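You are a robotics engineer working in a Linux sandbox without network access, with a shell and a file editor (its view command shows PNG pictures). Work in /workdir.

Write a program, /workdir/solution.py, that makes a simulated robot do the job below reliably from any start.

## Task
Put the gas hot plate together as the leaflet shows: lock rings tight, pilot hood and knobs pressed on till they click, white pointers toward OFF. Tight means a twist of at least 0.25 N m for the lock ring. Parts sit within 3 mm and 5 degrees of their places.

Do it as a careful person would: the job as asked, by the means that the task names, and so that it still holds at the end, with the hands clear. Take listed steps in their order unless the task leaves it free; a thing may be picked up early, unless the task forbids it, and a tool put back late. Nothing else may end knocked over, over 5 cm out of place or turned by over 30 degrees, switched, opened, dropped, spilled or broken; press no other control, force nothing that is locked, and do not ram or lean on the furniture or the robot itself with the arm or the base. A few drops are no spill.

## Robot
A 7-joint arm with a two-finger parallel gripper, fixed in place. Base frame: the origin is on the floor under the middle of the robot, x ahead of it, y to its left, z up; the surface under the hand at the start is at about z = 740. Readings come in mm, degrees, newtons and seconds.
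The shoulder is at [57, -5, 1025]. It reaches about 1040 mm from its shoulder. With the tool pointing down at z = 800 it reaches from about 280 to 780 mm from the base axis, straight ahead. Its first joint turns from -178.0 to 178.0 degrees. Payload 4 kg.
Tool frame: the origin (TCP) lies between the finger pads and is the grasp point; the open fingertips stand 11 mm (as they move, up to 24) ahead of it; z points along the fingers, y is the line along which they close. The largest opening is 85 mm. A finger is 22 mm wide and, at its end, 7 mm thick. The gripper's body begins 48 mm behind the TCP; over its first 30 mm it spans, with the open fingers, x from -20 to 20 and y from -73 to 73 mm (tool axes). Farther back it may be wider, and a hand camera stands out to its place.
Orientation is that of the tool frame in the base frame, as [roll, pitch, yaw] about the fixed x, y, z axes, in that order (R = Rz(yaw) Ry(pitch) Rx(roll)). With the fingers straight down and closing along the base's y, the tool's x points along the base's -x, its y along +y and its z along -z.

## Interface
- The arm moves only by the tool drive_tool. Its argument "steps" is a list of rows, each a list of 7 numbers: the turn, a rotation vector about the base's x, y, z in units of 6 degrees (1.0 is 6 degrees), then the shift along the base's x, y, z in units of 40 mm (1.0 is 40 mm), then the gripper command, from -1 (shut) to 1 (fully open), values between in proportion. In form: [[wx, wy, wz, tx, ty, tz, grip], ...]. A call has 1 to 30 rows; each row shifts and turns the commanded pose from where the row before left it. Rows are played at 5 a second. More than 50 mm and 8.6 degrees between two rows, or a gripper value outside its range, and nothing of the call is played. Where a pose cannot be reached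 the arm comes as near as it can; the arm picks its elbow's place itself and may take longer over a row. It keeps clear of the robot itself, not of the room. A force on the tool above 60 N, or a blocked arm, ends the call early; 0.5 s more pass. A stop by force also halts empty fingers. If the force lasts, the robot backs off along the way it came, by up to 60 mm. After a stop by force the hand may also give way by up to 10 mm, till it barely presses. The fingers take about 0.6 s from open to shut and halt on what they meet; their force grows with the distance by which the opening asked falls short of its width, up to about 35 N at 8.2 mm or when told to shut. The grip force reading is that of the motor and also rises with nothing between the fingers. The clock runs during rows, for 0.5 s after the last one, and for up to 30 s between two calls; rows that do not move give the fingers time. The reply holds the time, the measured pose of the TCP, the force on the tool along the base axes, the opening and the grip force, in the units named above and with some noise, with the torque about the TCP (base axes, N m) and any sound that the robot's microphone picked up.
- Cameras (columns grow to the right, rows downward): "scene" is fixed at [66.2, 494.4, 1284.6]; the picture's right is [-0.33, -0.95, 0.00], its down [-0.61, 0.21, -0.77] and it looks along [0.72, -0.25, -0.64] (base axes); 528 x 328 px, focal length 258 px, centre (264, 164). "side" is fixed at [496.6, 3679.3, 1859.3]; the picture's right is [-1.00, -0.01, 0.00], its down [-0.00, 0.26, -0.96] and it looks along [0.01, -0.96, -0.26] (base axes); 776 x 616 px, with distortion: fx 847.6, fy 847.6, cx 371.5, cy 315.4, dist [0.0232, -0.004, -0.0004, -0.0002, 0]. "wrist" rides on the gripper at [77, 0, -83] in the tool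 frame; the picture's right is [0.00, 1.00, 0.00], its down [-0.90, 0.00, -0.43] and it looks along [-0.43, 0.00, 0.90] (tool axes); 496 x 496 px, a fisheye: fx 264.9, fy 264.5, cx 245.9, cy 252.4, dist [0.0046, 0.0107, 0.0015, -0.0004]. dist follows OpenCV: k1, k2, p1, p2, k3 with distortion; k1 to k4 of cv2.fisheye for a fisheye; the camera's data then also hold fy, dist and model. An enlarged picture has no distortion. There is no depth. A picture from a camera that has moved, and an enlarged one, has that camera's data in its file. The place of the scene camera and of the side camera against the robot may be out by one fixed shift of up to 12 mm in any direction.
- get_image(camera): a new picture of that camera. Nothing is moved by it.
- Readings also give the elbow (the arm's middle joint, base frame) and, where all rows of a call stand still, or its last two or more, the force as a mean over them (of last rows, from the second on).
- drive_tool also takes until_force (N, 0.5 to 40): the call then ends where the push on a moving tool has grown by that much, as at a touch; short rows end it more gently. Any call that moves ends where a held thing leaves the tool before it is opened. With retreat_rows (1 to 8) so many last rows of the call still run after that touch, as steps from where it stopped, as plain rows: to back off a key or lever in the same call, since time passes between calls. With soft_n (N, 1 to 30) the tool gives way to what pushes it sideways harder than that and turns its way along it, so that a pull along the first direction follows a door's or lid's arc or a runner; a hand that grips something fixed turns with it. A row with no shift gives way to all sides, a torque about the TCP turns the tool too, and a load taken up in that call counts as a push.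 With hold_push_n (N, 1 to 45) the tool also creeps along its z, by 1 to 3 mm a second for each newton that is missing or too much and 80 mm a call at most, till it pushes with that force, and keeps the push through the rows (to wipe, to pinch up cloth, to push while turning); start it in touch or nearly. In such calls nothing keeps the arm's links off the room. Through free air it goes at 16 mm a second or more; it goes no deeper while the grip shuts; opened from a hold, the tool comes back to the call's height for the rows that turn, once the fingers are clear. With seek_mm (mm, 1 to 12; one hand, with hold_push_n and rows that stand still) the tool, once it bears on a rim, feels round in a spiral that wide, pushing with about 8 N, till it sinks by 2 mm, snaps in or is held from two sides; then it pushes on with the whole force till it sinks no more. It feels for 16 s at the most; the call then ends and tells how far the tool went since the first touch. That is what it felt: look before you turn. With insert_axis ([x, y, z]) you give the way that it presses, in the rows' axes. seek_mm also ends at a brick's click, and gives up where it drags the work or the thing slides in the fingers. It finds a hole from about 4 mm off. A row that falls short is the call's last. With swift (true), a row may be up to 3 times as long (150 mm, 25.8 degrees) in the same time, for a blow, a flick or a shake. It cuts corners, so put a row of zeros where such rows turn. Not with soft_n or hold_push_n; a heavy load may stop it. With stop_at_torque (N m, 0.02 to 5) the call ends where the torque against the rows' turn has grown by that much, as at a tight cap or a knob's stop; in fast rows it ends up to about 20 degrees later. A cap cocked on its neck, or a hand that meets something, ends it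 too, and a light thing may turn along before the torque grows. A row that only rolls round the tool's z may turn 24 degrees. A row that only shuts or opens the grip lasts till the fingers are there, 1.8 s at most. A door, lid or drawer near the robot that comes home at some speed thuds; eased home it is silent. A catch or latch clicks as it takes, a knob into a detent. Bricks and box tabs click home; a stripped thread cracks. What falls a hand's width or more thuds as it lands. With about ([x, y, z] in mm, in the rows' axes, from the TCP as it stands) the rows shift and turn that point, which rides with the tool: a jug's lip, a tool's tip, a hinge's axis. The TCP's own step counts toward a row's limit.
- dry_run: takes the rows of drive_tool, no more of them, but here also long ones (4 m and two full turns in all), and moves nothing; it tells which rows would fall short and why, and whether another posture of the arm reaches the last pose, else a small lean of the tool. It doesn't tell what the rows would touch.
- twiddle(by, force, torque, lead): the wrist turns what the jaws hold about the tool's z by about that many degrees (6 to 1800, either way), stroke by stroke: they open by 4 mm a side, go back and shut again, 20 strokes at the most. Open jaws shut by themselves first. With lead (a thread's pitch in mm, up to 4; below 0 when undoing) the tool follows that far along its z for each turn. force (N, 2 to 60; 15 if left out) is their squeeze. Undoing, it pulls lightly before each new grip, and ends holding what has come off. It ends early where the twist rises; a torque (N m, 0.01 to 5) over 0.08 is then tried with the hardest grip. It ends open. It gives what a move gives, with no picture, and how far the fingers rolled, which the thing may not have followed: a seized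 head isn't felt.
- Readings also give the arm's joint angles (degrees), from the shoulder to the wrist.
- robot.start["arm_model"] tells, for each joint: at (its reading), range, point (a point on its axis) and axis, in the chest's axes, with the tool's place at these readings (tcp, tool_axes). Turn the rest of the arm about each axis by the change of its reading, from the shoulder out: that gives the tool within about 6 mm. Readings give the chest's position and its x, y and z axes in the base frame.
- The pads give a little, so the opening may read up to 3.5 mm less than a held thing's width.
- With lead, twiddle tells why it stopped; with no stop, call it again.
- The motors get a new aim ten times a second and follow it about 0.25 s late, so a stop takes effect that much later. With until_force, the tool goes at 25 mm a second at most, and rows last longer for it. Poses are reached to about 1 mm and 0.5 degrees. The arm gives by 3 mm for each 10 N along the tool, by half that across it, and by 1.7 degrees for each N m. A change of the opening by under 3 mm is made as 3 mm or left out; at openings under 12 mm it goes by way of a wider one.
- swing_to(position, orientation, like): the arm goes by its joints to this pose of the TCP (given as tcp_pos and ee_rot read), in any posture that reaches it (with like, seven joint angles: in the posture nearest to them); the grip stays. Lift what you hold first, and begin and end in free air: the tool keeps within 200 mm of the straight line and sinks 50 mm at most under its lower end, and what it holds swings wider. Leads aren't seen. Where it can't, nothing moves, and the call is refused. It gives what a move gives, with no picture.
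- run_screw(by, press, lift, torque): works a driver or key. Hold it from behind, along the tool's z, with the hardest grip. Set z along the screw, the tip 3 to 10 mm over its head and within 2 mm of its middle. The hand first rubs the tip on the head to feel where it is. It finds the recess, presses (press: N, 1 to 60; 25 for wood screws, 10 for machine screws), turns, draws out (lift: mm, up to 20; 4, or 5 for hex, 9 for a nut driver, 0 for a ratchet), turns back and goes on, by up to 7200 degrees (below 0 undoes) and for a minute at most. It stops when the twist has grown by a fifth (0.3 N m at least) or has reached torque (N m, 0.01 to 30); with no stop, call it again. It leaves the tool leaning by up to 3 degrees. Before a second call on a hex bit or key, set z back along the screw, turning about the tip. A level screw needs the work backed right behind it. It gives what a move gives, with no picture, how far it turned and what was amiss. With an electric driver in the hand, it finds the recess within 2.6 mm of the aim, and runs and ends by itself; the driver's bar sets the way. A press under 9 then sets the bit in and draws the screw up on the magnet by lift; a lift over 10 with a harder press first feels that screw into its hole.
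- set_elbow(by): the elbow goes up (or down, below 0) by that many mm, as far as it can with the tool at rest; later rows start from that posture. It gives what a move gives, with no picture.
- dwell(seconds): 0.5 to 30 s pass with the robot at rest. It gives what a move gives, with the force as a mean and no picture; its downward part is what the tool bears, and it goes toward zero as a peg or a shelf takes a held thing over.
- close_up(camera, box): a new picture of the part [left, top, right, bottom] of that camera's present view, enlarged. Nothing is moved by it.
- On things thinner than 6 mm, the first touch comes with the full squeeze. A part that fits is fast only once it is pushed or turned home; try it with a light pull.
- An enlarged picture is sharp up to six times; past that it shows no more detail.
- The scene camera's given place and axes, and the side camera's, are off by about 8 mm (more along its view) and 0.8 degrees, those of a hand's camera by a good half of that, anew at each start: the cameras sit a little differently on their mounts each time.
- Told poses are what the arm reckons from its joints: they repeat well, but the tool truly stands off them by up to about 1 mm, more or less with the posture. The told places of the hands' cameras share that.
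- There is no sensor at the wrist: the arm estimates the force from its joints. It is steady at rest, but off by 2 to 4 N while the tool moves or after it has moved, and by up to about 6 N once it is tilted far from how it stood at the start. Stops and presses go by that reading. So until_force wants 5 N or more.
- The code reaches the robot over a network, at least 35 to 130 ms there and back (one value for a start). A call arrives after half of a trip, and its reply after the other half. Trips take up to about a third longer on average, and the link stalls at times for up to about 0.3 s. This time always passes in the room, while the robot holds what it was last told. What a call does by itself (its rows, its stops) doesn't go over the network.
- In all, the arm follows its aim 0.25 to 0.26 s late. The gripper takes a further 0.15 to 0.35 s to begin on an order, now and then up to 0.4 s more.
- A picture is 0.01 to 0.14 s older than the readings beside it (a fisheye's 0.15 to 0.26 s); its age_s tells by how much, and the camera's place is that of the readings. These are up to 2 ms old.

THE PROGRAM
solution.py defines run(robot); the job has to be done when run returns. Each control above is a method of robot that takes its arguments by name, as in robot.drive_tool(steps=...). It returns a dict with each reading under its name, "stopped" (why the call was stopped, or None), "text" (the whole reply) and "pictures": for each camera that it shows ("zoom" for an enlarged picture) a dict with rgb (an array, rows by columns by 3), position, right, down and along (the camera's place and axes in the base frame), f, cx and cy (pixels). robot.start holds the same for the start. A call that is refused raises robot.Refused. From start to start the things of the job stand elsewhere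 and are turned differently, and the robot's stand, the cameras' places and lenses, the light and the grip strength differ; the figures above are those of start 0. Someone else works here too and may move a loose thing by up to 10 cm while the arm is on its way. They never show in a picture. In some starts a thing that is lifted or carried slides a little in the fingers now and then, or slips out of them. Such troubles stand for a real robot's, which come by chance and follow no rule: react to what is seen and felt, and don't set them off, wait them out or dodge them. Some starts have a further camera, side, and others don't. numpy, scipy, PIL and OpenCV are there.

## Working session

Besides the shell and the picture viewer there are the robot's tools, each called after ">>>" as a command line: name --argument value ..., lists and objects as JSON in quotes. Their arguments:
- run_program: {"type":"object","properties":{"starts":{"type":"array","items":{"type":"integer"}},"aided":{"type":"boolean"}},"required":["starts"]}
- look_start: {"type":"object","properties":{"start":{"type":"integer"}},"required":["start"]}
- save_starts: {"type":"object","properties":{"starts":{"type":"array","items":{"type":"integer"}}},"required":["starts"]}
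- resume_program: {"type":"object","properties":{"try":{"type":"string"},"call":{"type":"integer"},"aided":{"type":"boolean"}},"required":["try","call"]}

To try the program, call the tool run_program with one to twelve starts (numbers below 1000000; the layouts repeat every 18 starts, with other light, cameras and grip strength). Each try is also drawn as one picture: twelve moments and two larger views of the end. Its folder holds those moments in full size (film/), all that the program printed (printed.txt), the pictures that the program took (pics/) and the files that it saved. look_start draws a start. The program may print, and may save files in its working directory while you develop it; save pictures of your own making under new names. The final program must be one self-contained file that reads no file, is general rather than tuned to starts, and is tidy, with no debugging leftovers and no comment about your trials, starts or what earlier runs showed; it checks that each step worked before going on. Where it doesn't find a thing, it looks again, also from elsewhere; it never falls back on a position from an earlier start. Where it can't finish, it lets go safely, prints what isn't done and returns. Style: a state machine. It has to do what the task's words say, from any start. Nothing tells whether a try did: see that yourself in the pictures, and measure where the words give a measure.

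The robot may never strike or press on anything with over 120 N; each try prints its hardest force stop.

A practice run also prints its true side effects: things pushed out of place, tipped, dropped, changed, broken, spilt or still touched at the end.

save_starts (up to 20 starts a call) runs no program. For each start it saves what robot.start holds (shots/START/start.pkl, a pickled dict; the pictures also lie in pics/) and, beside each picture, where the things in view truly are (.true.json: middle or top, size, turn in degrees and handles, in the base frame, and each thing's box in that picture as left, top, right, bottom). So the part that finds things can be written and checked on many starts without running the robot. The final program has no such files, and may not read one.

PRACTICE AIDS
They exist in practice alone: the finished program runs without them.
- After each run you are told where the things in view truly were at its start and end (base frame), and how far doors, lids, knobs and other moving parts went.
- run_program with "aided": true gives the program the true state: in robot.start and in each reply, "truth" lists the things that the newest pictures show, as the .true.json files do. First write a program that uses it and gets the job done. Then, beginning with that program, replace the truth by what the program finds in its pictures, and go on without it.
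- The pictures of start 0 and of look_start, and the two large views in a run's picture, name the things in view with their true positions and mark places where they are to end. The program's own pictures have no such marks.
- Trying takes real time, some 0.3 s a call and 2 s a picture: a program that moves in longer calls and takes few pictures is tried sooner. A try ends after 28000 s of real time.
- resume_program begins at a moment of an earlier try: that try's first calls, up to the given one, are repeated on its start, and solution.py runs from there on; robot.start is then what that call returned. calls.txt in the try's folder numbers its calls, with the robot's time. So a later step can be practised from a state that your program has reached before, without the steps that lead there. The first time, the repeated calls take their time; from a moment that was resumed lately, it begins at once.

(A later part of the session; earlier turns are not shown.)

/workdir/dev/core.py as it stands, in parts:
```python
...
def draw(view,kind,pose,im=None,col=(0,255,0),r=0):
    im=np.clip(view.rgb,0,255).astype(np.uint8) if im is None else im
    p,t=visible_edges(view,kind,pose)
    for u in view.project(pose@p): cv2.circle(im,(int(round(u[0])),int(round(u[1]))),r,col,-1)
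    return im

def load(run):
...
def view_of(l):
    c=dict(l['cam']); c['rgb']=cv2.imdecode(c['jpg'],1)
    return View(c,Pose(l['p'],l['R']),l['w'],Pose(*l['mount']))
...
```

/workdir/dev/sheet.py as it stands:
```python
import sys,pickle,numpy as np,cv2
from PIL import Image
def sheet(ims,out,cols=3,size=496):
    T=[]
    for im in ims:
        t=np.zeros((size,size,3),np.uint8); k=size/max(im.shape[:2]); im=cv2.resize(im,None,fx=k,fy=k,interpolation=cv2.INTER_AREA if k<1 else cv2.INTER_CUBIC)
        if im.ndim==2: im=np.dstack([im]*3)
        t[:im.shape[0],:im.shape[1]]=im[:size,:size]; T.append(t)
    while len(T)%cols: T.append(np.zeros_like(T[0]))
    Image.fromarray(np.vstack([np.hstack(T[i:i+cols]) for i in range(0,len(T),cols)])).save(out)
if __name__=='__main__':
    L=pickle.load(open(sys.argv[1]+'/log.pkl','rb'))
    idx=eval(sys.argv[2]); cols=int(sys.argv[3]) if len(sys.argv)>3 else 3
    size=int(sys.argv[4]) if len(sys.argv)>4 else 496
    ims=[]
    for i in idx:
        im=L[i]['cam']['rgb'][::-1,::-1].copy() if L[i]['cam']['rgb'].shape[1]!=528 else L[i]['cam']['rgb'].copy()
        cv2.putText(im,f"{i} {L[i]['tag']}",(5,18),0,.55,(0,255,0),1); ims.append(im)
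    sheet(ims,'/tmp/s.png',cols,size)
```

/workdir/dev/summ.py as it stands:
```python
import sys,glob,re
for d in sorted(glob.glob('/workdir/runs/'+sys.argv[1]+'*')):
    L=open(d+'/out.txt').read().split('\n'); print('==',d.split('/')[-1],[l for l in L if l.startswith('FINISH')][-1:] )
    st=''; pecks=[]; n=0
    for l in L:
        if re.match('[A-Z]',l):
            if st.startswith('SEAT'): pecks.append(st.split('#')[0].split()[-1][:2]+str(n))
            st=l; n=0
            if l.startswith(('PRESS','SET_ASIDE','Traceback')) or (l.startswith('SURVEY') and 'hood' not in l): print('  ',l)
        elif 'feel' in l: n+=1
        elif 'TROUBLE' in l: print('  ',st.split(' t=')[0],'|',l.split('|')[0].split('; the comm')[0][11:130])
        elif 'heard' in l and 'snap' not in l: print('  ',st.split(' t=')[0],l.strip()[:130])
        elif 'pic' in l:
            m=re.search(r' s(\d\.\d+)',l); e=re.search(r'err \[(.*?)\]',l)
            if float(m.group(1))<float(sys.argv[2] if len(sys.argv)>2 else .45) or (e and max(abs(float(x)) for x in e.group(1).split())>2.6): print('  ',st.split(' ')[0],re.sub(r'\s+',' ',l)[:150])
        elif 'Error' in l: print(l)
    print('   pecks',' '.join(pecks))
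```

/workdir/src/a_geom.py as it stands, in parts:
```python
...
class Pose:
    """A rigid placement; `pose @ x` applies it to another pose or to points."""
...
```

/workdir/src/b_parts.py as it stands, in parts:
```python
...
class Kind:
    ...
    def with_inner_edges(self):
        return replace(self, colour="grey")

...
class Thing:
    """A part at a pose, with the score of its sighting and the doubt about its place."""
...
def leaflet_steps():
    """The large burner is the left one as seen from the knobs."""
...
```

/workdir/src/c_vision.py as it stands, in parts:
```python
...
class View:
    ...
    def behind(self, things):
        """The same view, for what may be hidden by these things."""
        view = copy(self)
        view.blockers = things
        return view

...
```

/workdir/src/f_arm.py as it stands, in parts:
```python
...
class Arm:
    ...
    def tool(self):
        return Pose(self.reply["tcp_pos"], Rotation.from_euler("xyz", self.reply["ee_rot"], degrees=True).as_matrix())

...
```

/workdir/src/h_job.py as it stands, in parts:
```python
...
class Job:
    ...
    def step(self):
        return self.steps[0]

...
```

View /workdir/runs/020_start42/film.png

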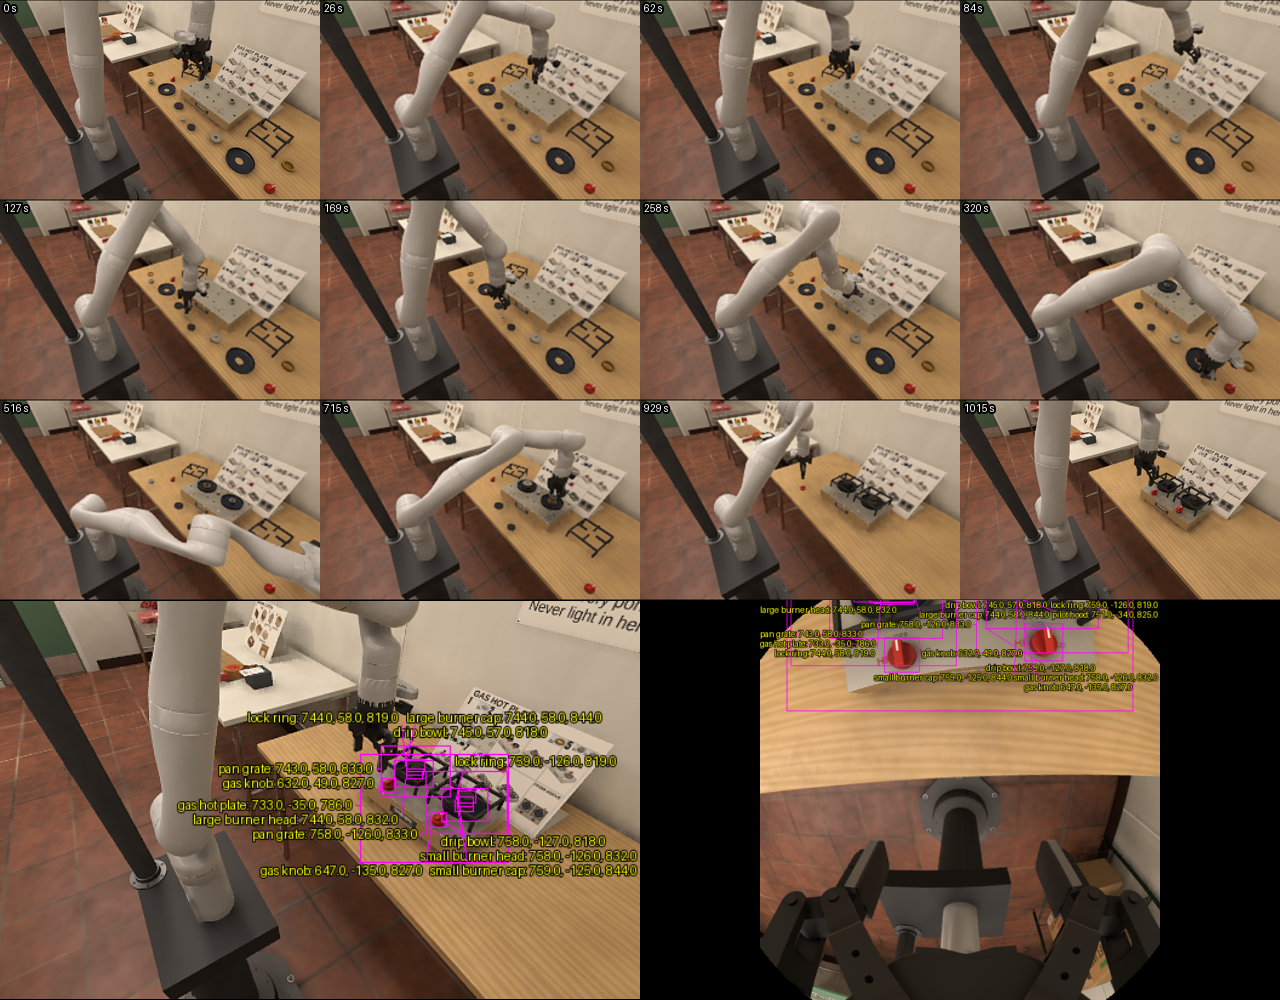

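```bash
cd /workdir; sed -n '/^SEAT pilot/,/^CHECK/p' runs/020_start50/out.txt runs/020_start53/out.txt runs/020_start48/out.txt | cut -c1-150; awk '/^SEAT lock/{n++} n==2' runs/020_start50/out.txt | head -12 | cut -c1-170; grep -h "plan " runs/020_start5[03]/out.txt | head -3; grep -h -A1 "^CHECK" runs/020*/out.txt | grep pic | awk '{print $3,$4}' | sort | awk '{a[$1]=a[$1]" "substr($2,2)} END{for(k in a)print k,a[k]}'
```

```text
SEAT pilot hood #94 t=156.3
   pic 27 hold s0.77 d [ 0.1 -0.1 -0.2] turn [-0.2  0.  -0.4] tilt 0.2 
   pic 27 pin s0.80 d [0.1 0.4 0. ] turn [ 0. -0. -0.] tilt 0.0 
   pic 27 pin s0.80 d [0.1 0.4 0. ] turn [ 0. -0. -0.] tilt 0.0 
   feel True left [0.02 0.19 4.09] F [-1.0, -0.7, 5.9] above seat 1.2
PRESS pilot hood #112 t=182.3
   feel True left [ 0.45 -0.13  9.48] F [-0.8, 0.6, 1.7] 
      #123 drive_tool [628.8, -52.6, 860.4] F [-7.2, 1.7, 20.6] w 0.0 heard: snap
CHECK pilot hood #125 t=199.5
SEAT pilot hood #72 t=117.2
   pic 22 hold s0.94 d [ 0.  -0.1  0.1] turn [-0.6 -0.2 -0.7] tilt 0.8 
   pic 22 pin s0.25 d [-0.4  0.8 -0. ] turn [-0.  0.  0.] tilt 0.0 
   pic 22 pin s0.78 d [-0.3  2.  -0. ] turn [ 0. -0.  0.] tilt 0.0 
   feel True left [-0.04 -0.07 15.2 ] F [0.5, -2.9, 6.0] above seat 12.3
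   feel False left [ 0.06 -0.15  4.1 ] F [-0.6, -2.9, 10.0] above seat 1.2
PRESS pilot hood #92 t=144.3
   feel True left [ 0.67 -0.29  9.37] F [-0.7, -0.4, -1.1] 
      #101 drive_tool [722.8, 105.5, 858.6] F [-6.1, -1.2, 18.7] w 0.0 heard: snap
CHECK pilot hood #103 t=160.6
SEAT pilot hood #66 t=103.3
   pic 20 hold s0.84 d [ 0.1 -0.1 -0.1] turn [-0.4 -0.2 -0.4] tilt 0.5 
   pic 20 pin s0.61 d [-0.3 -0.7  0. ] turn [-0.  0. -0.] tilt 0.0 
   pic 20 pin s0.61 d [-0.3 -0.7  0. ] turn [-0.  0. -0.] tilt 0.0 
   feel True left [ 1.63  0.03 16.87] F [-1.8, -2.0, -1.5] above seat 13.9
   feel True left [ 0.83 -0.34  5.17] F [-0.6, 0.3, 1.8] above seat 2.3
      #81 drive_tool [608.1, -67.0, 837.2] F [-4.7, 0.6, 14.0] w 18.0 heard: snap
CHECK pilot hood #84 t=126.5
SEAT lock ring #238 t=448.9
   pic 59 hold s0.94 d [ 0. -0.  0.] turn [-0.1  0.1  0. ] tilt 0.2 
   pic 59 post s0.62 d [-0.1 -0.1  0. ] turn [ 0.  0. -0.] tilt 0.0 
   pic 59 post s0.62 d [-0.1 -0.1  0. ] turn [ 0.  0. -0.] tilt 0.0 
   feel True left [-0.13 -0.24 22.07] F [0.1, 2.1, 0.3] above seat 19.1
   feel True left [ 0.18  0.09 21.77] F [1.1, 1.3, -1.5] above seat 18.8
   feel True left [ 0.4  -0.07 22.27] F [-0.5, -0.4, 0.5] above seat 19.3
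   feel True left [-0.31 -0.5   7.67] F [1.2, -0.3, 0.1] above seat 4.7
TIGHTEN lock ring #255 t=472.8
   feel False left [ 0.13  0.4  -0.62] F [1.3, 0.6, -0.3] 
      #260 twiddle [629.6, -144.2, 838.8] F [-0.1, -0.6, -0.1] w 70.9 fingers rolled: 720.0 strokes: 5
      #261 twiddle [629.4, -144.4, 838.9] F [1.1, 0.6, -1.6] w 71.2 fingers rolled: 370.0 strokes: 5 stopped: the twist at the wrist rose to the torque asked for
   plan SET_ASIDE90  7.7 w18 (-20,-4,102) (-14,14,46)
   plan FIT0  26.6 w18 (26,-2,-112) (-22,-61,-20)
   plan FIT0  0.4 w2.7 (-0,-0,-25) (-0,-0,5)
cap  0.64 0.70 0.71 0.73 0.74 0.77 0.78 0.78 0.79 0.80 0.81 0.85
ring  0.72 0.73 0.74 0.74 0.77 0.77 0.78 0.79 0.80 0.80 0.80 0.91
knob  0.60 0.63 0.65 0.65 0.66 0.67 0.67 0.68 0.68 0.69 0.69 0.73
hood  0.75 0.79 0.82 0.83 0.84 0.89
bowl  0.80 0.80 0.81 0.81 0.82 0.83 0.86 0.86 0.87 0.87 0.88 0.91
head  0.90 0.91 0.92 0.93 0.93 0.94 0.94 0.94 0.94 0.94 0.94 0.97
grate  0.66 0.69 0.69 0.71 0.71 0.72 0.74 0.75 0.76 0.76 0.79 0.81
```

```bash
cd /workdir; cat src/d_plate.py; cat dev/build.sh; awk 'length>120{print FILENAME": "FNR": "length}' src/*.py; python3 dev/undef.py x
```

```text
# ---------------------------------------------------------------- the plate and the camera's mount

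def plan_view(view, centre, half, step):
    """The picture as seen from above on the level of `centre`, and each pixel's place."""
    ticks = np.arange(-half, half + step / 2, step)
    points = centre + np.stack([*np.meshgrid(ticks, ticks), np.zeros((len(ticks),) * 2)], -1)
    return view.sample(view.project(points)), points


def dark_spots(view, centre, half, step):
    """Centres of the round dark spots that are as large as the plate's holes."""
    image, points = plan_view(view, centre, half, step)
    grey = image.mean(2)
    size = int(16 / step) | 1
    ground = cv2.morphologyEx(grey, cv2.MORPH_CLOSE, cv2.getStructuringElement(cv2.MORPH_ELLIPSE, (size, size)))
    darkest = cv2.erode(grey, np.ones((size, size), np.uint8))
    mask = (grey < (ground + darkest) / 2) & (darkest < 0.62 * ground) & (ground > 55)
    count, labels, stats, _ = cv2.connectedComponentsWithStats(mask.astype(np.uint8))
    spots = []
    for index in range(1, count):
        wide, high, area = stats[index, 2] * step, stats[index, 3] * step, stats[index, 4] * step ** 2
        slack = 1.5 + step
        if max(abs(wide - 2 * HOLE_RADIUS), abs(high - 2 * HOLE_RADIUS)) <= slack and area > 0.68 * wide * high:
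            spots.append(points[labels == index].mean(0))
    return np.array(spots).reshape(-1, 3)


def find_plate(view, height):
    """The plate's pose from the pattern of its holes, or None."""
    ahead = view.on_plane(view.lens.centre - [0, 60], height)
    spots = dark_spots(view, ahead, 380, 1.0)
    best, best_count = None, 5
    for a, b in combinations(spots, 2):
        for i, j in combinations(range(len(HOLES)), 2):
            span = length(HOLES[j] - HOLES[i])
            if span > 100 and abs(length(b - a) / span - 1) < 0.06:
                turn = rot_z(bearing(b - a) - bearing(HOLES[j] - HOLES[i]))
                pose = Pose((a + b) / 2 - turn @ (HOLES[i] + HOLES[j]) / 2, turn)
                gaps = np.linalg.norm((pose @ HOLES)[:, None] - spots, axis=2).min(1)
                count = np.sum(1 - gaps[gaps < 9] / 72)
                if count > best_count:
                    best, best_count = pose, count
    return best


def hole_sightings(view, plate, slack):
    """Pairs of a hole (plate frame) and the pixel at which it shows."""
    sightings = []
    for hole in HOLES[view.sees(plate @ HOLES, HOLE_RADIUS)]:
        spots = dark_spots(view, plate @ hole, slack + 10, 0.25)
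        if len(spots) == 1 and flat_distance(spots[0], plate @ hole) < slack:
            sightings.append((hole, view.project(spots[0])))
    return sightings


def plate_moved(plate, change):
    return Pose(plate.p + change[:3], rot_z(change[3]) @ plate.R)


def calibrate(views, plate, mount, trust):
    """Refines the camera's mount and the plate's pose; `trust` weighs the height that is given for it."""
    def mount_moved(change):
        return Pose(mount.p + change[:3], rotation(change[3:]) @ mount.R)

    x, sightings, misses = np.zeros(10), [], np.ones(1)
    for slack in (18, 5):
        for view in views:
            view.camera = view.tool @ mount_moved(x[:6])
        sightings = [(view, *seen) for view in views
                     for seen in hole_sightings(view, plate_moved(plate, x[6:]), slack)]
        if len(sightings) < 20:
            raise Trouble("too few of the plate's holes show")

        def residuals(values):
            new_mount, new_plate = mount_moved(values[:6]), plate_moved(plate, values[6:])
            return np.concatenate([view.lens.project((view.tool @ new_mount).local(new_plate @ hole)) - pixel
                                   for view, hole, pixel in sightings] + [np.full(8, trust * values[8])])

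        result = least_squares(residuals, x, loss="soft_l1", f_scale=0.5)
        x, misses = result.x, result.fun
    if np.median(np.abs(misses)) > 0.8:
        raise Trouble("the pictures of the plate do not agree")
    for view in views:
        view.camera = view.tool @ mount_moved(x[:6])
    return mount_moved(x[:6]), plate_moved(plate, x[6:])


def face_plate(views, plate):
    """Of the two poses that fit the holes, the one whose outline the pictures bear out."""
    return max((plate, plate @ Pose(R=rot_z(180))),
               key=lambda pose: fit_shape(views, PLATE_TOP, pose, np.zeros(6), 1.0).support)


#!/bin/bash
cd /workdir; cat src/[a-z]_*.py > solution.py; for f in "$@"; do cat dev/$f >> solution.py; done; python3 -m py_compile solution.py
python3 dev/undef.py
src/g_plan.py: 251: 122
unused Job.find_plate
 unused Job.calibrate
 unused Job.survey
 unused Job.choose
 unused Job.locate
 unused Job.seek
 unused Job.pick
 unused Job.tow
 unused Job.set_aside
 unused Job.press
 unused Job.tighten
 unused Job.check
 unused Job.recover
unused {'run'}
```

>>> run_program --starts '[36,37,38,39,40,41,43,44,46,49,51,52]'

```text
start 36: the program ran to its end; ended at 938 s after 518 calls; force stops 0; side effects: none; picture: runs/021_start36/film.png
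truly, at the start (base frame, mm): gas hot plate middle [691.0, 48.0, 786.0], turned -86.0 degrees; drip bowl middle [535.0, 330.0, 748.0], turned -87.0 degrees; large burner head middle [498.0, -112.0, 752.0], turned -151.0 degrees; large burner cap middle [502.0, 143.0, 747.0], turned -104.0 degrees; pan grate middle [757.0, 435.0, 771.0], turned -18.0 degrees; drip bowl middle [565.0, -241.0, 748.0], turned -174.0 degrees; small burner head middle [480.0, 223.0, 752.0], turned -89.0 degrees; small burner cap middle [508.0, -10.0, 747.0], turned -126.0 degrees; pan grate middle [733.0, -246.0, 771.0], turned -89.0 degrees; lock ring middle [536.0, 476.0, 746.0], turned 120.0 degrees; gas knob middle [605.0, 462.0, 753.0], turned -2.0 degrees; lock ring middle [515.0, -486.0, 746.0], turned -108.0 degrees; gas knob middle [781.0, -392.0, 753.0], turned 37.0 degrees; pilot hood middle [745.0, 307.0, 749.0], turned 167.0 degrees
truly, at the end (base frame, mm): gas hot plate middle [691.0, 48.0, 786.0], turned -86.0 degrees; drip bowl middle [704.0, 141.0, 818.0], turned -113.0 degrees; large burner head middle [703.0, 141.0, 832.0], turned -117.0 degrees; large burner cap middle [703.0, 142.0, 844.0], turned -100.0 degrees; pan grate middle [702.0, 141.0, 833.0], turned -86.0 degrees; drip bowl middle [717.0, -43.0, 818.0], turned -157.0 degrees; small burner head middle [716.0, -43.0, 832.0], turned -130.0 degrees; small burner cap middle [716.0, -43.0, 844.0], turned -142.0 degrees; pan grate middle [715.0, -42.0, 833.0], turned -86.0 degrees; lock ring middle [703.0, 141.0, 819.0], turned 96.0 degrees; gas knob middle [591.0, 133.0, 827.0], turned -86.0 degrees; lock ring middle [716.0, -43.0, 819.0], turned -93.0 degrees; gas knob middle [604.0, -51.0, 827.0],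 turned -86.0 degrees; pilot hood middle [709.0, 49.0, 825.0], turned 171.0 degrees
PICK: the small burner cap is not where it was
The hot plate is put together.

start 37: the program ran to its end; ended at 900 s after 514 calls; force stops 0; side effects: none; picture: runs/021_start37/film.png
truly, at the start (base frame, mm): gas hot plate middle [602.0, -4.0, 786.0], turned -90.0 degrees; drip bowl middle [398.0, 301.0, 748.0], turned 89.0 degrees; large burner head middle [419.0, -180.0, 752.0], turned -96.0 degrees; large burner cap middle [519.0, 257.0, 747.0], turned -52.0 degrees; pan grate middle [673.0, 319.0, 771.0], turned 23.0 degrees; drip bowl middle [481.0, -289.0, 748.0], turned -91.0 degrees; small burner head middle [429.0, 417.0, 752.0], turned 1.0 degrees; small burner cap middle [419.0, -8.0, 747.0], turned -147.0 degrees; pan grate middle [677.0, -329.0, 771.0], turned -165.0 degrees; lock ring middle [475.0, 488.0, 746.0], turned 114.0 degrees; gas knob middle [573.0, 472.0, 753.0], turned -64.0 degrees; lock ring middle [430.0, -440.0, 746.0], turned -44.0 degrees; gas knob middle [624.0, -491.0, 753.0], turned -151.0 degrees; pilot hood middle [400.0, -71.0, 749.0], turned 96.0 degrees
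truly, at the end (base frame, mm): gas hot plate middle [602.0, -4.0, 786.0], turned -90.0 degrees; drip bowl middle [620.0, -96.0, 818.0], turned 43.0 degrees; large burner head middle [621.0, 88.0, 832.0], turned -66.0 degrees; large burner cap middle [622.0, 89.0, 844.0], turned -82.0 degrees; pan grate middle [621.0, -96.0, 833.0], turned 0.0 degrees; drip bowl middle [621.0, 88.0, 818.0], turned -16.0 degrees; small burner head middle [621.0, -96.0, 832.0], turned -59.0 degrees; small burner cap middle [622.0, -96.0, 844.0], turned -162.0 degrees; pan grate middle [621.0, 89.0, 833.0], turned 180.0 degrees; lock ring middle [621.0, 88.0, 819.0], turned 65.0 degrees; gas knob middle [509.0, 89.0, 827.0], turned -90.0 degrees; lock ring middle [620.0, -96.0, 819.0], turned -26.0 degrees; gas knob middle [508.0, -95.0, 827.0], turned -90.0 degrees; pilot hood middle [620.0, -4.0, 825.0], turned 165.0 degrees
The hot plate is put together.

start 38: the program ran to its end; ended at 927 s after 529 calls; force stops 0; side effects: none; picture: runs/021_start38/film.png
truly, at the start (base frame, mm): gas hot plate middle [720.0, -11.0, 786.0], turned -93.0 degrees; drip bowl middle [523.0, 297.0, 748.0], turned -84.0 degrees; large burner head middle [490.0, -99.0, 752.0], turned -18.0 degrees; large burner cap middle [478.0, 46.0, 747.0], turned -149.0 degrees; pan grate middle [761.0, 294.0, 771.0], turned 27.0 degrees; drip bowl middle [507.0, -325.0, 748.0], turned -92.0 degrees; small burner head middle [522.0, 183.0, 752.0], turned 91.0 degrees; small burner cap middle [630.0, -250.0, 747.0], turned -120.0 degrees; pan grate middle [802.0, -321.0, 771.0], turned 2.0 degrees; lock ring middle [604.0, 429.0, 746.0], turned 61.0 degrees; gas knob middle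 [820.0, 439.0, 753.0], turned 121.0 degrees; lock ring middle [556.0, -488.0, 746.0], turned 171.0 degrees; gas knob middle [498.0, -179.0, 753.0], turned -61.0 degrees; pilot hood middle [559.0, 58.0, 749.0], turned -115.0 degrees
truly, at the end (base frame, mm): gas hot plate middle [720.0, -11.0, 786.0], turned -93.0 degrees; drip bowl middle [743.0, 80.0, 818.0], turned -115.0 degrees; large burner head middle [743.0, 80.0, 832.0], turned 9.0 degrees; large burner cap middle [743.0, 81.0, 844.0], turned -137.0 degrees; pan grate middle [733.0, -103.0, 833.0], turned -3.0 degrees; drip bowl middle [733.0, -104.0, 818.0], turned -63.0 degrees; small burner head middle [733.0, -104.0, 832.0], turned 74.0 degrees; small burner cap middle [734.0, -104.0, 844.0], turned -48.0 degrees; pan grate middle [743.0, 80.0, 833.0], turned -3.0 degrees; lock ring middle [743.0, 80.0, 819.0], turned 12.0 degrees; gas knob middle [621.0, -98.0, 827.0], turned -93.0 degrees; lock ring middle [733.0, -104.0, 819.0], turned -167.0 degrees; gas knob middle [631.0, 86.0, 827.0], turned -93.0 degrees; pilot hood middle [738.0, -12.0, 825.0], turned 160.0 degrees
The hot plate is put together.

start 39: the program ran to its end; ended at 871 s after 498 calls; force stops 0; side effects: none; picture: runs/021_start39/film.png
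truly, at the start (base frame, mm): gas hot plate middle [688.0, 56.0, 786.0], turned -84.0 degrees; drip bowl middle [541.0, 361.0, 748.0], turned -99.0 degrees; large burner head middle [449.0, -100.0, 752.0], turned -88.0 degrees; large burner cap middle [424.0, 156.0, 747.0], turned 180.0 degrees; pan grate middle [728.0, 404.0, 771.0], turned 166.0 degrees; drip bowl middle [503.0, -235.0, 748.0], turned -90.0 degrees; small burner head middle [444.0, 248.0, 752.0], turned -84.0 degrees; small burner cap middle [502.0, 31.0, 747.0], turned 84.0 degrees; pan grate middle [794.0, -287.0, 771.0], turned 118.0 degrees; lock ring middle [469.0, 525.0, 746.0], turned 50.0 degrees; gas knob middle [565.0, 476.0, 753.0], turned -96.0 degrees; lock ring middle [446.0, -359.0, 746.0], turned -156.0 degrees; gas knob middle [621.0, -415.0, 753.0], turned -167.0 degrees; pilot hood middle [518.0, 165.0, 749.0], turned 85.0 degrees
truly, at the end (base frame, mm): gas hot plate middle [688.0, 56.0, 786.0], turned -84.0 degrees; drip bowl middle [696.0, 151.0, 818.0], turned -124.0 degrees; large burner head middle [697.0, 150.0, 832.0], turned -67.0 degrees; large burner cap middle [697.0, 150.0, 844.0], turned 156.0 degrees; pan grate middle [717.0, -33.0, 833.0], turned -174.0 degrees; drip bowl middle [717.0, -33.0, 818.0], turned -67.0 degrees; small burner head middle [717.0, -33.0, 832.0], turned -123.0 degrees; small burner cap middle [717.0, -34.0, 844.0], turned 76.0 degrees; pan grate middle [696.0, 149.0, 833.0], turned -174.0 degrees; lock ring middle [696.0, 150.0, 819.0], turned -8.0 degrees; gas knob middle [585.0, 138.0, 827.0], turned -83.0 degrees; lock ring middle [716.0, -33.0, 819.0], turned -133.0 degrees; gas knob middle [605.0, -45.0, 827.0], turned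 -83.0 degrees; pilot hood middle [706.0, 58.0, 825.0], turned 169.0 degrees
The hot plate is put together.

start 40: the program ran to its end; ended at 1010 s after 543 calls; force stops 0; side effects: none; picture: runs/021_start40/film.png
truly, at the start (base frame, mm): gas hot plate middle [741.0, -15.0, 786.0], turned 86.0 degrees; drip bowl middle [519.0, 281.0, 748.0], turned -85.0 degrees; large burner head middle [538.0, -116.0, 752.0], turned -64.0 degrees; large burner cap middle [497.0, 91.0, 747.0], turned -8.0 degrees; pan grate middle [766.0, 365.0, 771.0], turned -53.0 degrees; drip bowl middle [541.0, -286.0, 748.0], turned -89.0 degrees; small burner head middle [482.0, 163.0, 752.0], turned -83.0 degrees; small burner cap middle [514.0, -30.0, 747.0], turned -22.0 degrees; pan grate middle [755.0, -394.0, 771.0], turned 56.0 degrees; lock ring middle [614.0, 399.0, 746.0], turned -162.0 degrees; gas knob middle [495.0, 433.0, 753.0], turned 87.0 degrees; lock ring middle [546.0, -483.0, 746.0], turned 19.0 degrees; gas knob middle [536.0, -411.0, 753.0], turned 166.0 degrees; pilot hood middle [474.0, -193.0, 749.0], turned 52.0 degrees
truly, at the end (base frame, mm): gas hot plate middle [741.0, -15.0, 786.0], turned 86.0 degrees; drip bowl middle [716.0, -106.0, 818.0], turned -134.0 degrees; large burner head middle [716.0, -105.0, 832.0], turned -54.0 degrees; large burner cap middle [717.0, -105.0, 844.0], turned -26.0 degrees; pan grate middle [729.0, 78.0, 833.0], turned -94.0 degrees; drip bowl middle [730.0, 78.0, 818.0], turned -63.0 degrees; small burner head middle [730.0, 78.0, 832.0], turned -84.0 degrees; small burner cap middle [730.0, 78.0, 844.0], turned -11.0 degrees; pan grate middle [716.0, -105.0, 833.0], turned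 86.0 degrees; lock ring middle [729.0, 78.0, 819.0], turned 179.0 degrees; gas knob middle [841.0, 70.0, 827.0], turned 86.0 degrees; lock ring middle [716.0, -106.0, 819.0], turned 51.0 degrees; gas knob middle [828.0, -114.0, 827.0], turned 86.0 degrees; pilot hood middle [723.0, -14.0, 825.0], turned 176.0 degrees
PICK: the small burner head is not where it was
PICK: the part has slipped from the fingers
SEAT: the part has slipped from the fingers
The hot plate is put together.

start 41: the program ran to its end; ended at 907 s after 501 calls; force stops 0; side effects: none; picture: runs/021_start41/film.png
truly, at the start (base frame, mm): gas hot plate middle [676.0, -12.0, 786.0], turned -92.0 degrees; drip bowl middle [477.0, 281.0, 748.0], turned -90.0 degrees; large burner head middle [492.0, -170.0, 752.0], turned -102.0 degrees; large burner cap middle [454.0, 89.0, 747.0], turned -65.0 degrees; pan grate middle [750.0, 283.0, 771.0], turned -83.0 degrees; drip bowl middle [473.0, -290.0, 748.0], turned -82.0 degrees; small burner head middle [579.0, 246.0, 752.0], turned -82.0 degrees; small burner cap middle [471.0, -84.0, 747.0], turned 108.0 degrees; pan grate middle [712.0, -353.0, 771.0], turned 102.0 degrees; lock ring middle [470.0, 426.0, 746.0], turned -6.0 degrees; gas knob middle [645.0, 498.0, 753.0], turned -148.0 degrees; lock ring middle [513.0, -520.0, 746.0], turned 114.0 degrees; gas knob middle [435.0, -437.0, 753.0], turned -175.0 degrees; pilot hood middle [423.0, -22.0, 749.0], turned -179.0 degrees
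truly, at the end (base frame, mm): gas hot plate middle [676.0, -12.0, 786.0], turned -92.0 degrees; drip bowl middle [698.0, 80.0, 818.0], turned -121.0 degrees; large burner head middle [698.0, 79.0, 832.0], turned -74.0 degrees; large burner cap middle [698.0, 79.0, 844.0], turned -67.0 degrees; pan grate middle [697.0, 79.0, 833.0], turned -92.0 degrees; drip bowl middle [690.0, -104.0, 818.0], turned -52.0 degrees; small burner head middle [691.0, -105.0, 832.0], turned -144.0 degrees; small burner cap middle [691.0, -105.0, 844.0], turned 120.0 degrees; pan grate middle [689.0, -104.0, 833.0], turned 88.0 degrees; lock ring middle [698.0, 79.0, 819.0], turned -52.0 degrees; gas knob middle [586.0, 84.0, 827.0], turned -92.0 degrees; lock ring middle [690.0, -105.0, 819.0], turned 140.0 degrees; gas knob middle [578.0, -100.0, 827.0], turned -92.0 degrees; pilot hood middle [694.0, -13.0, 825.0], turned 161.0 degrees
The hot plate is put together.

start 43: the program ran to its end; ended at 993 s after 544 calls; force stops 0; side effects: none; picture: runs/021_start43/film.png
truly, at the start (base frame, mm): gas hot plate middle [627.0, 59.0, 786.0], turned -91.0 degrees; drip bowl middle [462.0, 335.0, 748.0], turned -89.0 degrees; large burner head middle [399.0, -100.0, 752.0], turned -61.0 degrees; large burner cap middle [382.0, 146.0, 747.0], turned -104.0 degrees; pan grate middle [687.0, 424.0, 771.0], turned -68.0 degrees; drip bowl middle [481.0, -242.0, 748.0], turned -11.0 degrees; small burner head middle [404.0, 224.0, 752.0], turned -79.0 degrees; small burner cap middle [437.0, 2.0, 747.0], turned -93.0 degrees; pan grate middle [647.0, -225.0, 771.0], turned -92.0 degrees; lock ring middle [402.0, 445.0, 746.0], turned -157.0 degrees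; gas knob middle [394.0, 540.0, 753.0], turned -77.0 degrees; lock ring middle [413.0, -379.0, 746.0], turned 60.0 degrees; gas knob middle [757.0, -345.0, 753.0], turned -95.0 degrees; pilot hood middle [427.0, 77.0, 749.0], turned 125.0 degrees
truly, at the end (base frame, mm): gas hot plate middle [627.0, 59.0, 786.0], turned -91.0 degrees; drip bowl middle [648.0, 151.0, 818.0], turned -120.0 degrees; large burner head middle [648.0, 150.0, 832.0], turned -32.0 degrees; large burner cap middle [649.0, 151.0, 844.0], turned -104.0 degrees; pan grate middle [643.0, -35.0, 833.0], turned -91.0 degrees; drip bowl middle [644.0, -34.0, 818.0], turned 2.0 degrees; small burner head middle [643.0, -34.0, 832.0], turned -111.0 degrees; small burner cap middle [644.0, -35.0, 844.0], turned -95.0 degrees; pan grate middle [648.0, 150.0, 833.0], turned -92.0 degrees; lock ring middle [648.0, 150.0, 819.0], turned 157.0 degrees; gas knob middle [536.0, 153.0, 827.0], turned -92.0 degrees; lock ring middle [643.0, -34.0, 819.0], turned 85.0 degrees; gas knob middle [531.0, -31.0, 827.0], turned -92.0 degrees; pilot hood middle [645.0, 58.0, 825.0], turned -165.0 degrees
PICK: the large burner cap is not where it was
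The hot plate is put together.

start 44: the program ran to its end; ended at 859 s after 478 calls; force stops 0; side effects: none; picture: runs/021_start44/film.png
truly, at the start (base frame, mm): gas hot plate middle [654.0, 118.0, 786.0], turned 94.0 degrees; drip bowl middle [511.0, 435.0, 748.0], turned -90.0 degrees; large burner head middle [393.0, -73.0, 752.0], turned -5.0 degrees; large burner cap middle [442.0, 173.0, 747.0], turned -166.0 degrees; pan grate middle [777.0, 484.0, 771.0], turned -119.0 degrees; drip bowl middle [453.0, -230.0, 748.0], turned 76.0 degrees; small burner head middle [423.0, 271.0, 752.0], turned -90.0 degrees; small burner cap middle [460.0, 77.0, 747.0], turned -89.0 degrees; pan grate middle [646.0, -222.0, 771.0], turned 105.0 degrees; lock ring middle [544.0, 546.0, 746.0], turned -9.0 degrees; gas knob middle [460.0, 537.0, 753.0], turned -11.0 degrees; lock ring middle [459.0, -437.0, 746.0], turned 29.0 degrees; gas knob middle [480.0, -367.0, 753.0], turned -12.0 degrees; pilot hood middle [428.0, -12.0, 749.0], turned 149.0 degrees
truly, at the end (base frame, mm): gas hot plate middle [654.0, 118.0, 786.0], turned 94.0 degrees; drip bowl middle [630.0, 209.0, 818.0], turned -128.0 degrees; large burner head middle [643.0, 25.0, 832.0], turned 15.0 degrees; large burner cap middle [644.0, 25.0, 844.0], turned 169.0 degrees; pan grate middle [630.0, 209.0, 833.0], turned -176.0 degrees; drip bowl middle [643.0, 25.0, 818.0], turned 113.0 degrees; small burner head middle [630.0, 209.0, 832.0], turned -100.0 degrees; small burner cap middle [630.0, 209.0, 844.0], turned -84.0 degrees; pan grate middle [644.0, 26.0, 833.0], turned 94.0 degrees; lock ring middle [630.0, 209.0, 819.0], turned -50.0 degrees; gas knob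 middle [741.0, 217.0, 827.0], turned 94.0 degrees; lock ring middle [643.0, 25.0, 819.0], turned 91.0 degrees; gas knob middle [755.0, 33.0, 827.0], turned 94.0 degrees; pilot hood middle [636.0, 117.0, 825.0], turned -176.0 degrees
The hot plate is put together.

start 46: the program ran to its end; ended at 874 s after 469 calls; force stops 0; side effects: none; picture: runs/021_start46/film.png
truly, at the start (base frame, mm): gas hot plate middle [488.0, -438.0, 786.0], turned -140.0 degrees; drip bowl middle [607.0, -80.0, 748.0], turned -139.0 degrees; large burner head middle [235.0, -412.0, 752.0], turned -135.0 degrees; large burner cap middle [407.0, -238.0, 747.0], turned -145.0 degrees; pan grate middle [730.0, -240.0, 771.0], turned 20.0 degrees; drip bowl middle [201.0, -556.0, 748.0], turned -112.0 degrees; small burner head middle [502.0, -168.0, 752.0], turned -119.0 degrees; small burner cap middle [287.0, -357.0, 747.0], turned 15.0 degrees; pan grate middle [295.0, -716.0, 771.0], turned -40.0 degrees; lock ring middle [915.0, -176.0, 746.0], turned 58.0 degrees; gas knob middle [731.0, -8.0, 753.0], turned -150.0 degrees; lock ring middle [17.0, -690.0, 746.0], turned -94.0 degrees; gas knob middle [116.0, -720.0, 753.0], turned -61.0 degrees; pilot hood middle [332.0, -291.0, 749.0], turned -13.0 degrees
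truly, at the end (base frame, mm): gas hot plate middle [488.0, -438.0, 786.0], turned -140.0 degrees; drip bowl middle [570.0, -393.0, 818.0], turned -175.0 degrees; large burner head middle [570.0, -392.0, 832.0], turned -110.0 degrees; large burner cap middle [570.0, -393.0, 844.0], turned -150.0 degrees; pan grate middle [569.0, -392.0, 833.0], turned -50.0 degrees; drip bowl middle [429.0, -511.0, 818.0], turned -100.0 degrees; small burner head middle [429.0, -511.0, 832.0], turned -154.0 degrees; small burner cap middle [430.0, -511.0, 844.0], turned 25.0 degrees; pan grate middle [429.0, -510.0, 833.0], turned -50.0 degrees; lock ring middle [570.0, -392.0, 819.0], turned 25.0 degrees; gas knob middle [498.0, -307.0, 827.0], turned -140.0 degrees; lock ring middle [429.0, -511.0, 819.0], turned -65.0 degrees; gas knob middle [357.0, -425.0, 827.0], turned -140.0 degrees; pilot hood middle [499.0, -452.0, 825.0], turned 130.0 degrees
The hot plate is put together.

start 49: the program ran to its end; ended at 943 s after 505 calls; force stops 0; side effects: none; picture: runs/021_start49/film.png
truly, at the start (base frame, mm): gas hot plate middle [614.0, 311.0, 786.0], turned -51.0 degrees; drip bowl middle [295.0, 411.0, 748.0], turned -52.0 degrees; large burner head middle [541.0, 60.0, 752.0], turned -21.0 degrees; large burner cap middle [423.0, 197.0, 747.0], turned 103.0 degrees; pan grate middle [422.0, 607.0, 771.0], turned 124.0 degrees; drip bowl middle [746.0, 55.0, 748.0], turned -41.0 degrees; small burner head middle [361.0, 289.0, 752.0], turned -93.0 degrees; small burner cap middle [500.0, 141.0, 747.0], turned -16.0 degrees; pan grate middle [901.0, 173.0, 771.0], turned 122.0 degrees; lock ring middle [271.0, 644.0, 746.0], turned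 132.0 degrees; gas knob middle [236.0, 523.0, 753.0], turned -167.0 degrees; lock ring middle [991.0, -40.0, 746.0], turned 83.0 degrees; gas knob middle [654.0, -41.0, 753.0], turned -106.0 degrees; pilot hood middle [277.0, 287.0, 749.0], turned -115.0 degrees
truly, at the end (base frame, mm): gas hot plate middle [614.0, 311.0, 786.0], turned -51.0 degrees; drip bowl middle [570.0, 395.0, 818.0], turned -74.0 degrees; large burner head middle [571.0, 395.0, 832.0], turned 19.0 degrees; large burner cap middle [571.0, 395.0, 844.0], turned 112.0 degrees; pan grate middle [570.0, 394.0, 833.0], turned 129.0 degrees; drip bowl middle [687.0, 251.0, 818.0], turned -16.0 degrees; small burner head middle [687.0, 252.0, 832.0], turned -113.0 degrees; small burner cap middle [688.0, 252.0, 844.0], turned -7.0 degrees; pan grate middle [686.0, 251.0, 833.0], turned 39.0 degrees; lock ring middle [570.0, 394.0, 819.0], turned 33.0 degrees; gas knob middle [483.0, 323.0, 827.0], turned -51.0 degrees; lock ring middle [687.0, 252.0, 819.0], turned 92.0 degrees; gas knob middle [600.0, 181.0, 827.0], turned -51.0 degrees; pilot hood middle [628.0, 323.0, 825.0], turned -158.0 degrees
SEAT: the part has slipped from the fingers
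The hot plate is put together.

start 51: the program ran to its end; ended at 869 s after 504 calls; force stops 0; side effects: none; picture: runs/021_start51/film.png
truly, at the start (base frame, mm): gas hot plate middle [595.0, 26.0, 786.0], turned 91.0 degrees; drip bowl middle [432.0, 316.0, 748.0], turned -93.0 degrees; large burner head middle [394.0, -165.0, 752.0], turned -176.0 degrees; large burner cap middle [416.0, -3.0, 747.0], turned -90.0 degrees; pan grate middle [750.0, 360.0, 771.0], turned 161.0 degrees; drip bowl middle [450.0, -307.0, 748.0], turned -11.0 degrees; small burner head middle [422.0, 142.0, 752.0], turned 33.0 degrees; small burner cap middle [402.0, -84.0, 747.0], turned 94.0 degrees; pan grate middle [685.0, -285.0, 771.0], turned 96.0 degrees; lock ring middle [564.0, 333.0, 746.0], turned 11.0 degrees; gas knob middle [572.0, 471.0, 753.0], turned -64.0 degrees; lock ring middle [440.0, -430.0, 746.0], turned 33.0 degrees; gas knob middle [526.0, -480.0, 753.0], turned 9.0 degrees; pilot hood middle [363.0, -8.0, 749.0], turned 6.0 degrees
truly, at the end (base frame, mm): gas hot plate middle [595.0, 26.0, 786.0], turned 91.0 degrees; drip bowl middle [579.0, -66.0, 818.0], turned -166.0 degrees; large burner head middle [579.0, -66.0, 832.0], turned -161.0 degrees; large burner cap middle [579.0, -66.0, 844.0], turned -107.0 degrees; pan grate middle [576.0, 118.0, 833.0], turned 91.0 degrees; drip bowl middle [576.0, 119.0, 818.0], turned 31.0 degrees; small burner head middle [576.0, 118.0, 832.0], turned 33.0 degrees; small burner cap middle [576.0, 118.0, 844.0], turned 124.0 degrees; pan grate middle [578.0, -67.0, 833.0], turned 91.0 degrees; lock ring middle [576.0, 118.0, 819.0], turned -18.0 degrees; gas knob middle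 [688.0, 120.0, 827.0], turned 90.0 degrees; gas knob middle [691.0, -64.0, 827.0], turned 90.0 degrees; pilot hood middle [577.0, 26.0, 825.0], turned -176.0 degrees
The hot plate is put together.

start 52: the program ran to its end; ended at 884 s after 511 calls; force stops 0; side effects: none; picture: runs/021_start52/film.png
truly, at the start (base frame, mm): gas hot plate middle [731.0, 111.0, 786.0], turned -86.0 degrees; drip bowl middle [518.0, 307.0, 748.0], turned 89.0 degrees; large burner head middle [682.0, -129.0, 752.0], turned 81.0 degrees; large burner cap middle [543.0, 140.0, 747.0], turned -68.0 degrees; pan grate middle [730.0, 400.0, 771.0], turned -90.0 degrees; drip bowl middle [552.0, -242.0, 748.0], turned -97.0 degrees; small burner head middle [518.0, 415.0, 752.0], turned -116.0 degrees; small burner cap middle [548.0, -63.0, 747.0], turned -11.0 degrees; pan grate middle [841.0, -254.0, 771.0], turned 140.0 degrees; lock ring middle [656.0, 561.0, 746.0], turned 82.0 degrees; gas knob middle [611.0, 437.0, 753.0], turned -25.0 degrees; lock ring middle [495.0, -378.0, 746.0], turned -146.0 degrees; gas knob middle [617.0, -397.0, 753.0], turned 40.0 degrees; pilot hood middle [511.0, 60.0, 749.0], turned -3.0 degrees
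truly, at the end (base frame, mm): gas hot plate middle [731.0, 111.0, 786.0], turned -86.0 degrees; drip bowl middle [743.0, 205.0, 818.0], turned 94.0 degrees; large burner head middle [743.0, 204.0, 832.0], turned 176.0 degrees; large burner cap middle [744.0, 203.0, 844.0], turned -63.0 degrees; pan grate middle [744.0, 204.0, 833.0], turned -86.0 degrees; drip bowl middle [756.0, 20.0, 818.0], turned -92.0 degrees; small burner head middle [756.0, 20.0, 832.0], turned -157.0 degrees; small burner cap middle [757.0, 20.0, 844.0], turned -7.0 degrees; pan grate middle [757.0, 21.0, 833.0], turned -176.0 degrees; lock ring middle [743.0, 204.0, 819.0], turned 22.0 degrees; gas knob middle [631.0, 196.0, 827.0], turned -86.0 degrees; lock ring middle [756.0, 20.0, 819.0], turned -118.0 degrees; gas knob middle [644.0, 13.0, 827.0], turned -86.0 degrees; pilot hood middle [749.0, 112.0, 825.0], turned -158.0 degrees
The hot plate is put together.
```

```bash
cd /workdir; python3 dev/summ.py 021 .4 | grep -v "SET_ASIDE\|pecks ho1 bo1 bo1 ri1 ri1 he1 he1 ca1 ca1 gr1 gr1 kn1 kn1$"; for d in runs/021_*; do echo -n "${d: -2}:$(grep -c snap $d/out.txt)/$(grep -c "rose to the torque" $d/out.txt) "; done; echo; grep -h "twiddle" runs/021*/out.txt | grep -v "rolled: 720" | sed 's/.*rolled: //' | cut -c1-6 | tr '\n' ' '; grep -h "heard" runs/02[01]*/out.txt | grep -v snap | cut -c1-160; grep -A1 "^CHECK lock" runs/021_start51/out.txt
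```

```text
== 021_start36 ['FINISH  #516 t=934.3']
   PICK  pic 86 cap s0.00 d [0. 0. 0.] turn [0. 0. 0.] tilt 0.0 
   PICK small burner cap #345 | the small burner cap is not where it was 
   SEAT  pic 125 stem s0.12 d [-0.1 -0.5 0. ] turn [-0. 0. -0.] tilt 0.0 
   SEAT  pic 125 stem s0.11 d [ 0.5 -0.5 -0. ] turn [-0. -0. -0.] tilt 0.0 
== 021_start37 ['FINISH  #512 t=896.0']
   SURVEY drip bowl #120 t=180.9
== 021_start38 ['FINISH  #527 t=922.8']
   CHECK  pic 93 cap s0.37 d [ 0.5 0.2 -0.4] turn [-0. 0.3 -0. ] tilt 0.3 
== 021_start39 ['FINISH  #496 t=866.9']
   CHECK  pic 90 cap s0.31 d [0.4 0.5 0.2] turn [-0.1 0.2 -0. ] tilt 0.2 
   pecks ho2 bo2 bo1 ri1 ri1 he1 he1 ca1 ca1 gr1 gr1 kn1 kn1
== 021_start40 ['FINISH  #541 t=1006.1']
   PICK  pic 63 head s0.03 d [ 0. 0. -0.] turn [-0. -0. 0.] tilt 0.0 
   PICK small burner head #248 | the small burner head is not where it was 
   PICK pan grate #355 | the part has slipped from the fingers 
   SEAT gas knob #491 | the part has slipped from the fingers 
   pecks ho1 bo1 bo1 ri1 ri1 he1 he1 ca1 ca1 gr1 gr1 kn1 kn0 kn1
== 021_start41 ['FINISH  #499 t=903.0']
== 021_start43 ['FINISH  #542 t=989.0']
   PICK  pic 86 cap s0.00 d [0. 0. 0.] turn [0. 0. 0.] tilt 0.0 
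   PICK large burner cap #332 | the large burner cap is not where it was 
   pecks ho1 bo1 bo1 ri1 ri1 he1 he1 ca2 ca1 gr1 gr1 kn1 kn1
== 021_start44 ['FINISH  #476 t=855.7']
   pecks ho1 bo1 bo2 ri1 ri1 he1 he1 ca1 ca1 gr1 gr1 kn1 kn1
== 021_start46 ['FINISH  #467 t=869.7']
== 021_start49 ['FINISH  #503 t=938.9']
   CHECK  pic 82 cap s0.31 d [-0.6 0.4 0.3] turn [-1.1 -0.2 -0. ] tilt 1.2 
   SEAT pan grate #390 | the part has slipped from the fingers 
   pecks ho1 bo1 bo1 ri1 ri1 he1 he1 ca1 ca1 gr1 gr0 gr1 kn1 kn1
== 021_start51 ['FINISH  #502 t=865.5']
== 021_start52 ['FINISH  #509 t=879.8']
   CHECK  pic 87 cap s0.39 d [0.9 0.3 0. ] turn [-0.2 0.4 -0. ] tilt 0.4 
   pecks ho1 bo1 bo1 ri2 ri1 he1 he1 ca1 ca1 gr1 gr1 kn1 kn1
36:3/2 37:3/2 38:3/2 39:3/2 40:3/2 41:3/2 43:3/2 44:3/2 46:3/2 49:3/2 51:3/2 52:3/2 
363.0  363.0  377.0  331.0  353.0  363.0  389.0  363.0  363.0  363.0  372.0  372.0  373.0  371.0  370.0  373.0  360.0  372.0  373.0  383.0  342.0  342.0  353.0  353.0  CHECK lock ring #186 t=363.1
   pic 49 ring s0.79 d [-0.3  0.6 -0.1] turn [ 0.2 -0.  -0. ] tilt 0.2 
--
CHECK lock ring #224 t=501.8
   pic 57 ring s0.82 d [0.2 0.8 0.4] turn [ 0.2 -0.1  0. ] tilt 0.2 
```

```bash
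cd /workdir/dev; cat > t1.py <<'E'
exec(open('/workdir/dev/core.py').read())
steps=leaflet_steps(); ims=[]
for run,i in ('021_start39',90),('021_start49',82),('021_start36',125),('021_start37',None):
    L=load(run)
    if i is None: continue
    l=L[i]; st=l['st']; step=steps[13-st['left']]; v=view_of(l)
    if l['tag'][:4]=='seat': k,p=step.socket,Pose(*st['plate'])@Pose(step.place); v=v.behind([Thing(step.kind,v.tool@Pose(*st['hold']))])
    else: k,p=step.kind.with_inner_edges(),Pose(*st['target'])
    ims.append(draw(v,k,p))
sheet(ims,'/tmp/s.png',3,480)
E
python3 t1.py; sed -n '/^CHECK drip/,/^PICK/p' ../runs/021_start37/out.txt | head -14 | cut -c1-250
```

```text
CHECK drip bowl #115 t=176.2
   pic 32 bowl s0.91 d [ 0.5 -0.   0.6] turn [ 0.3 -0.2 -0. ] tilt 0.3 
SURVEY drip bowl #120 t=180.9
   loose [('head', 1.0), ('ring', 1.0), ('cap', 0.94), ('knob', 0.94), ('bowl', 0.83), ('cap', 0.95), ('head', 0.93), ('ring', 0.88), ('grate', 0.71), ('knob', 0.85), ('grate', 0.8)]
LOCATE drip bowl #165 t=244.8
   pic 49 examine s0.78 d [-0.8  1.   0.1] turn [-0.  0. -0.] tilt 0.0 
   plan FIT0  0.4 w2.7 (-0,0,-4) (-0,-0,1)
PICK drip bowl #170 t=248.9
CHECK drip bowl #192 t=280.7
   pic 55 bowl s0.87 d [ 0.5 -0.2  0.3] turn [-0.1 -0.1 -0. ] tilt 0.1 
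LOCATE lock ring #196 t=284.2
   pic 57 examine s0.92 d [-0.9  0.1  0. ] turn [-0.  0. -0.] tilt 0.0 
   plan FIT0  0.4 w48 (-0,0,-5) (-0,-0,6)
PICK lock ring #200 t=290.4
```

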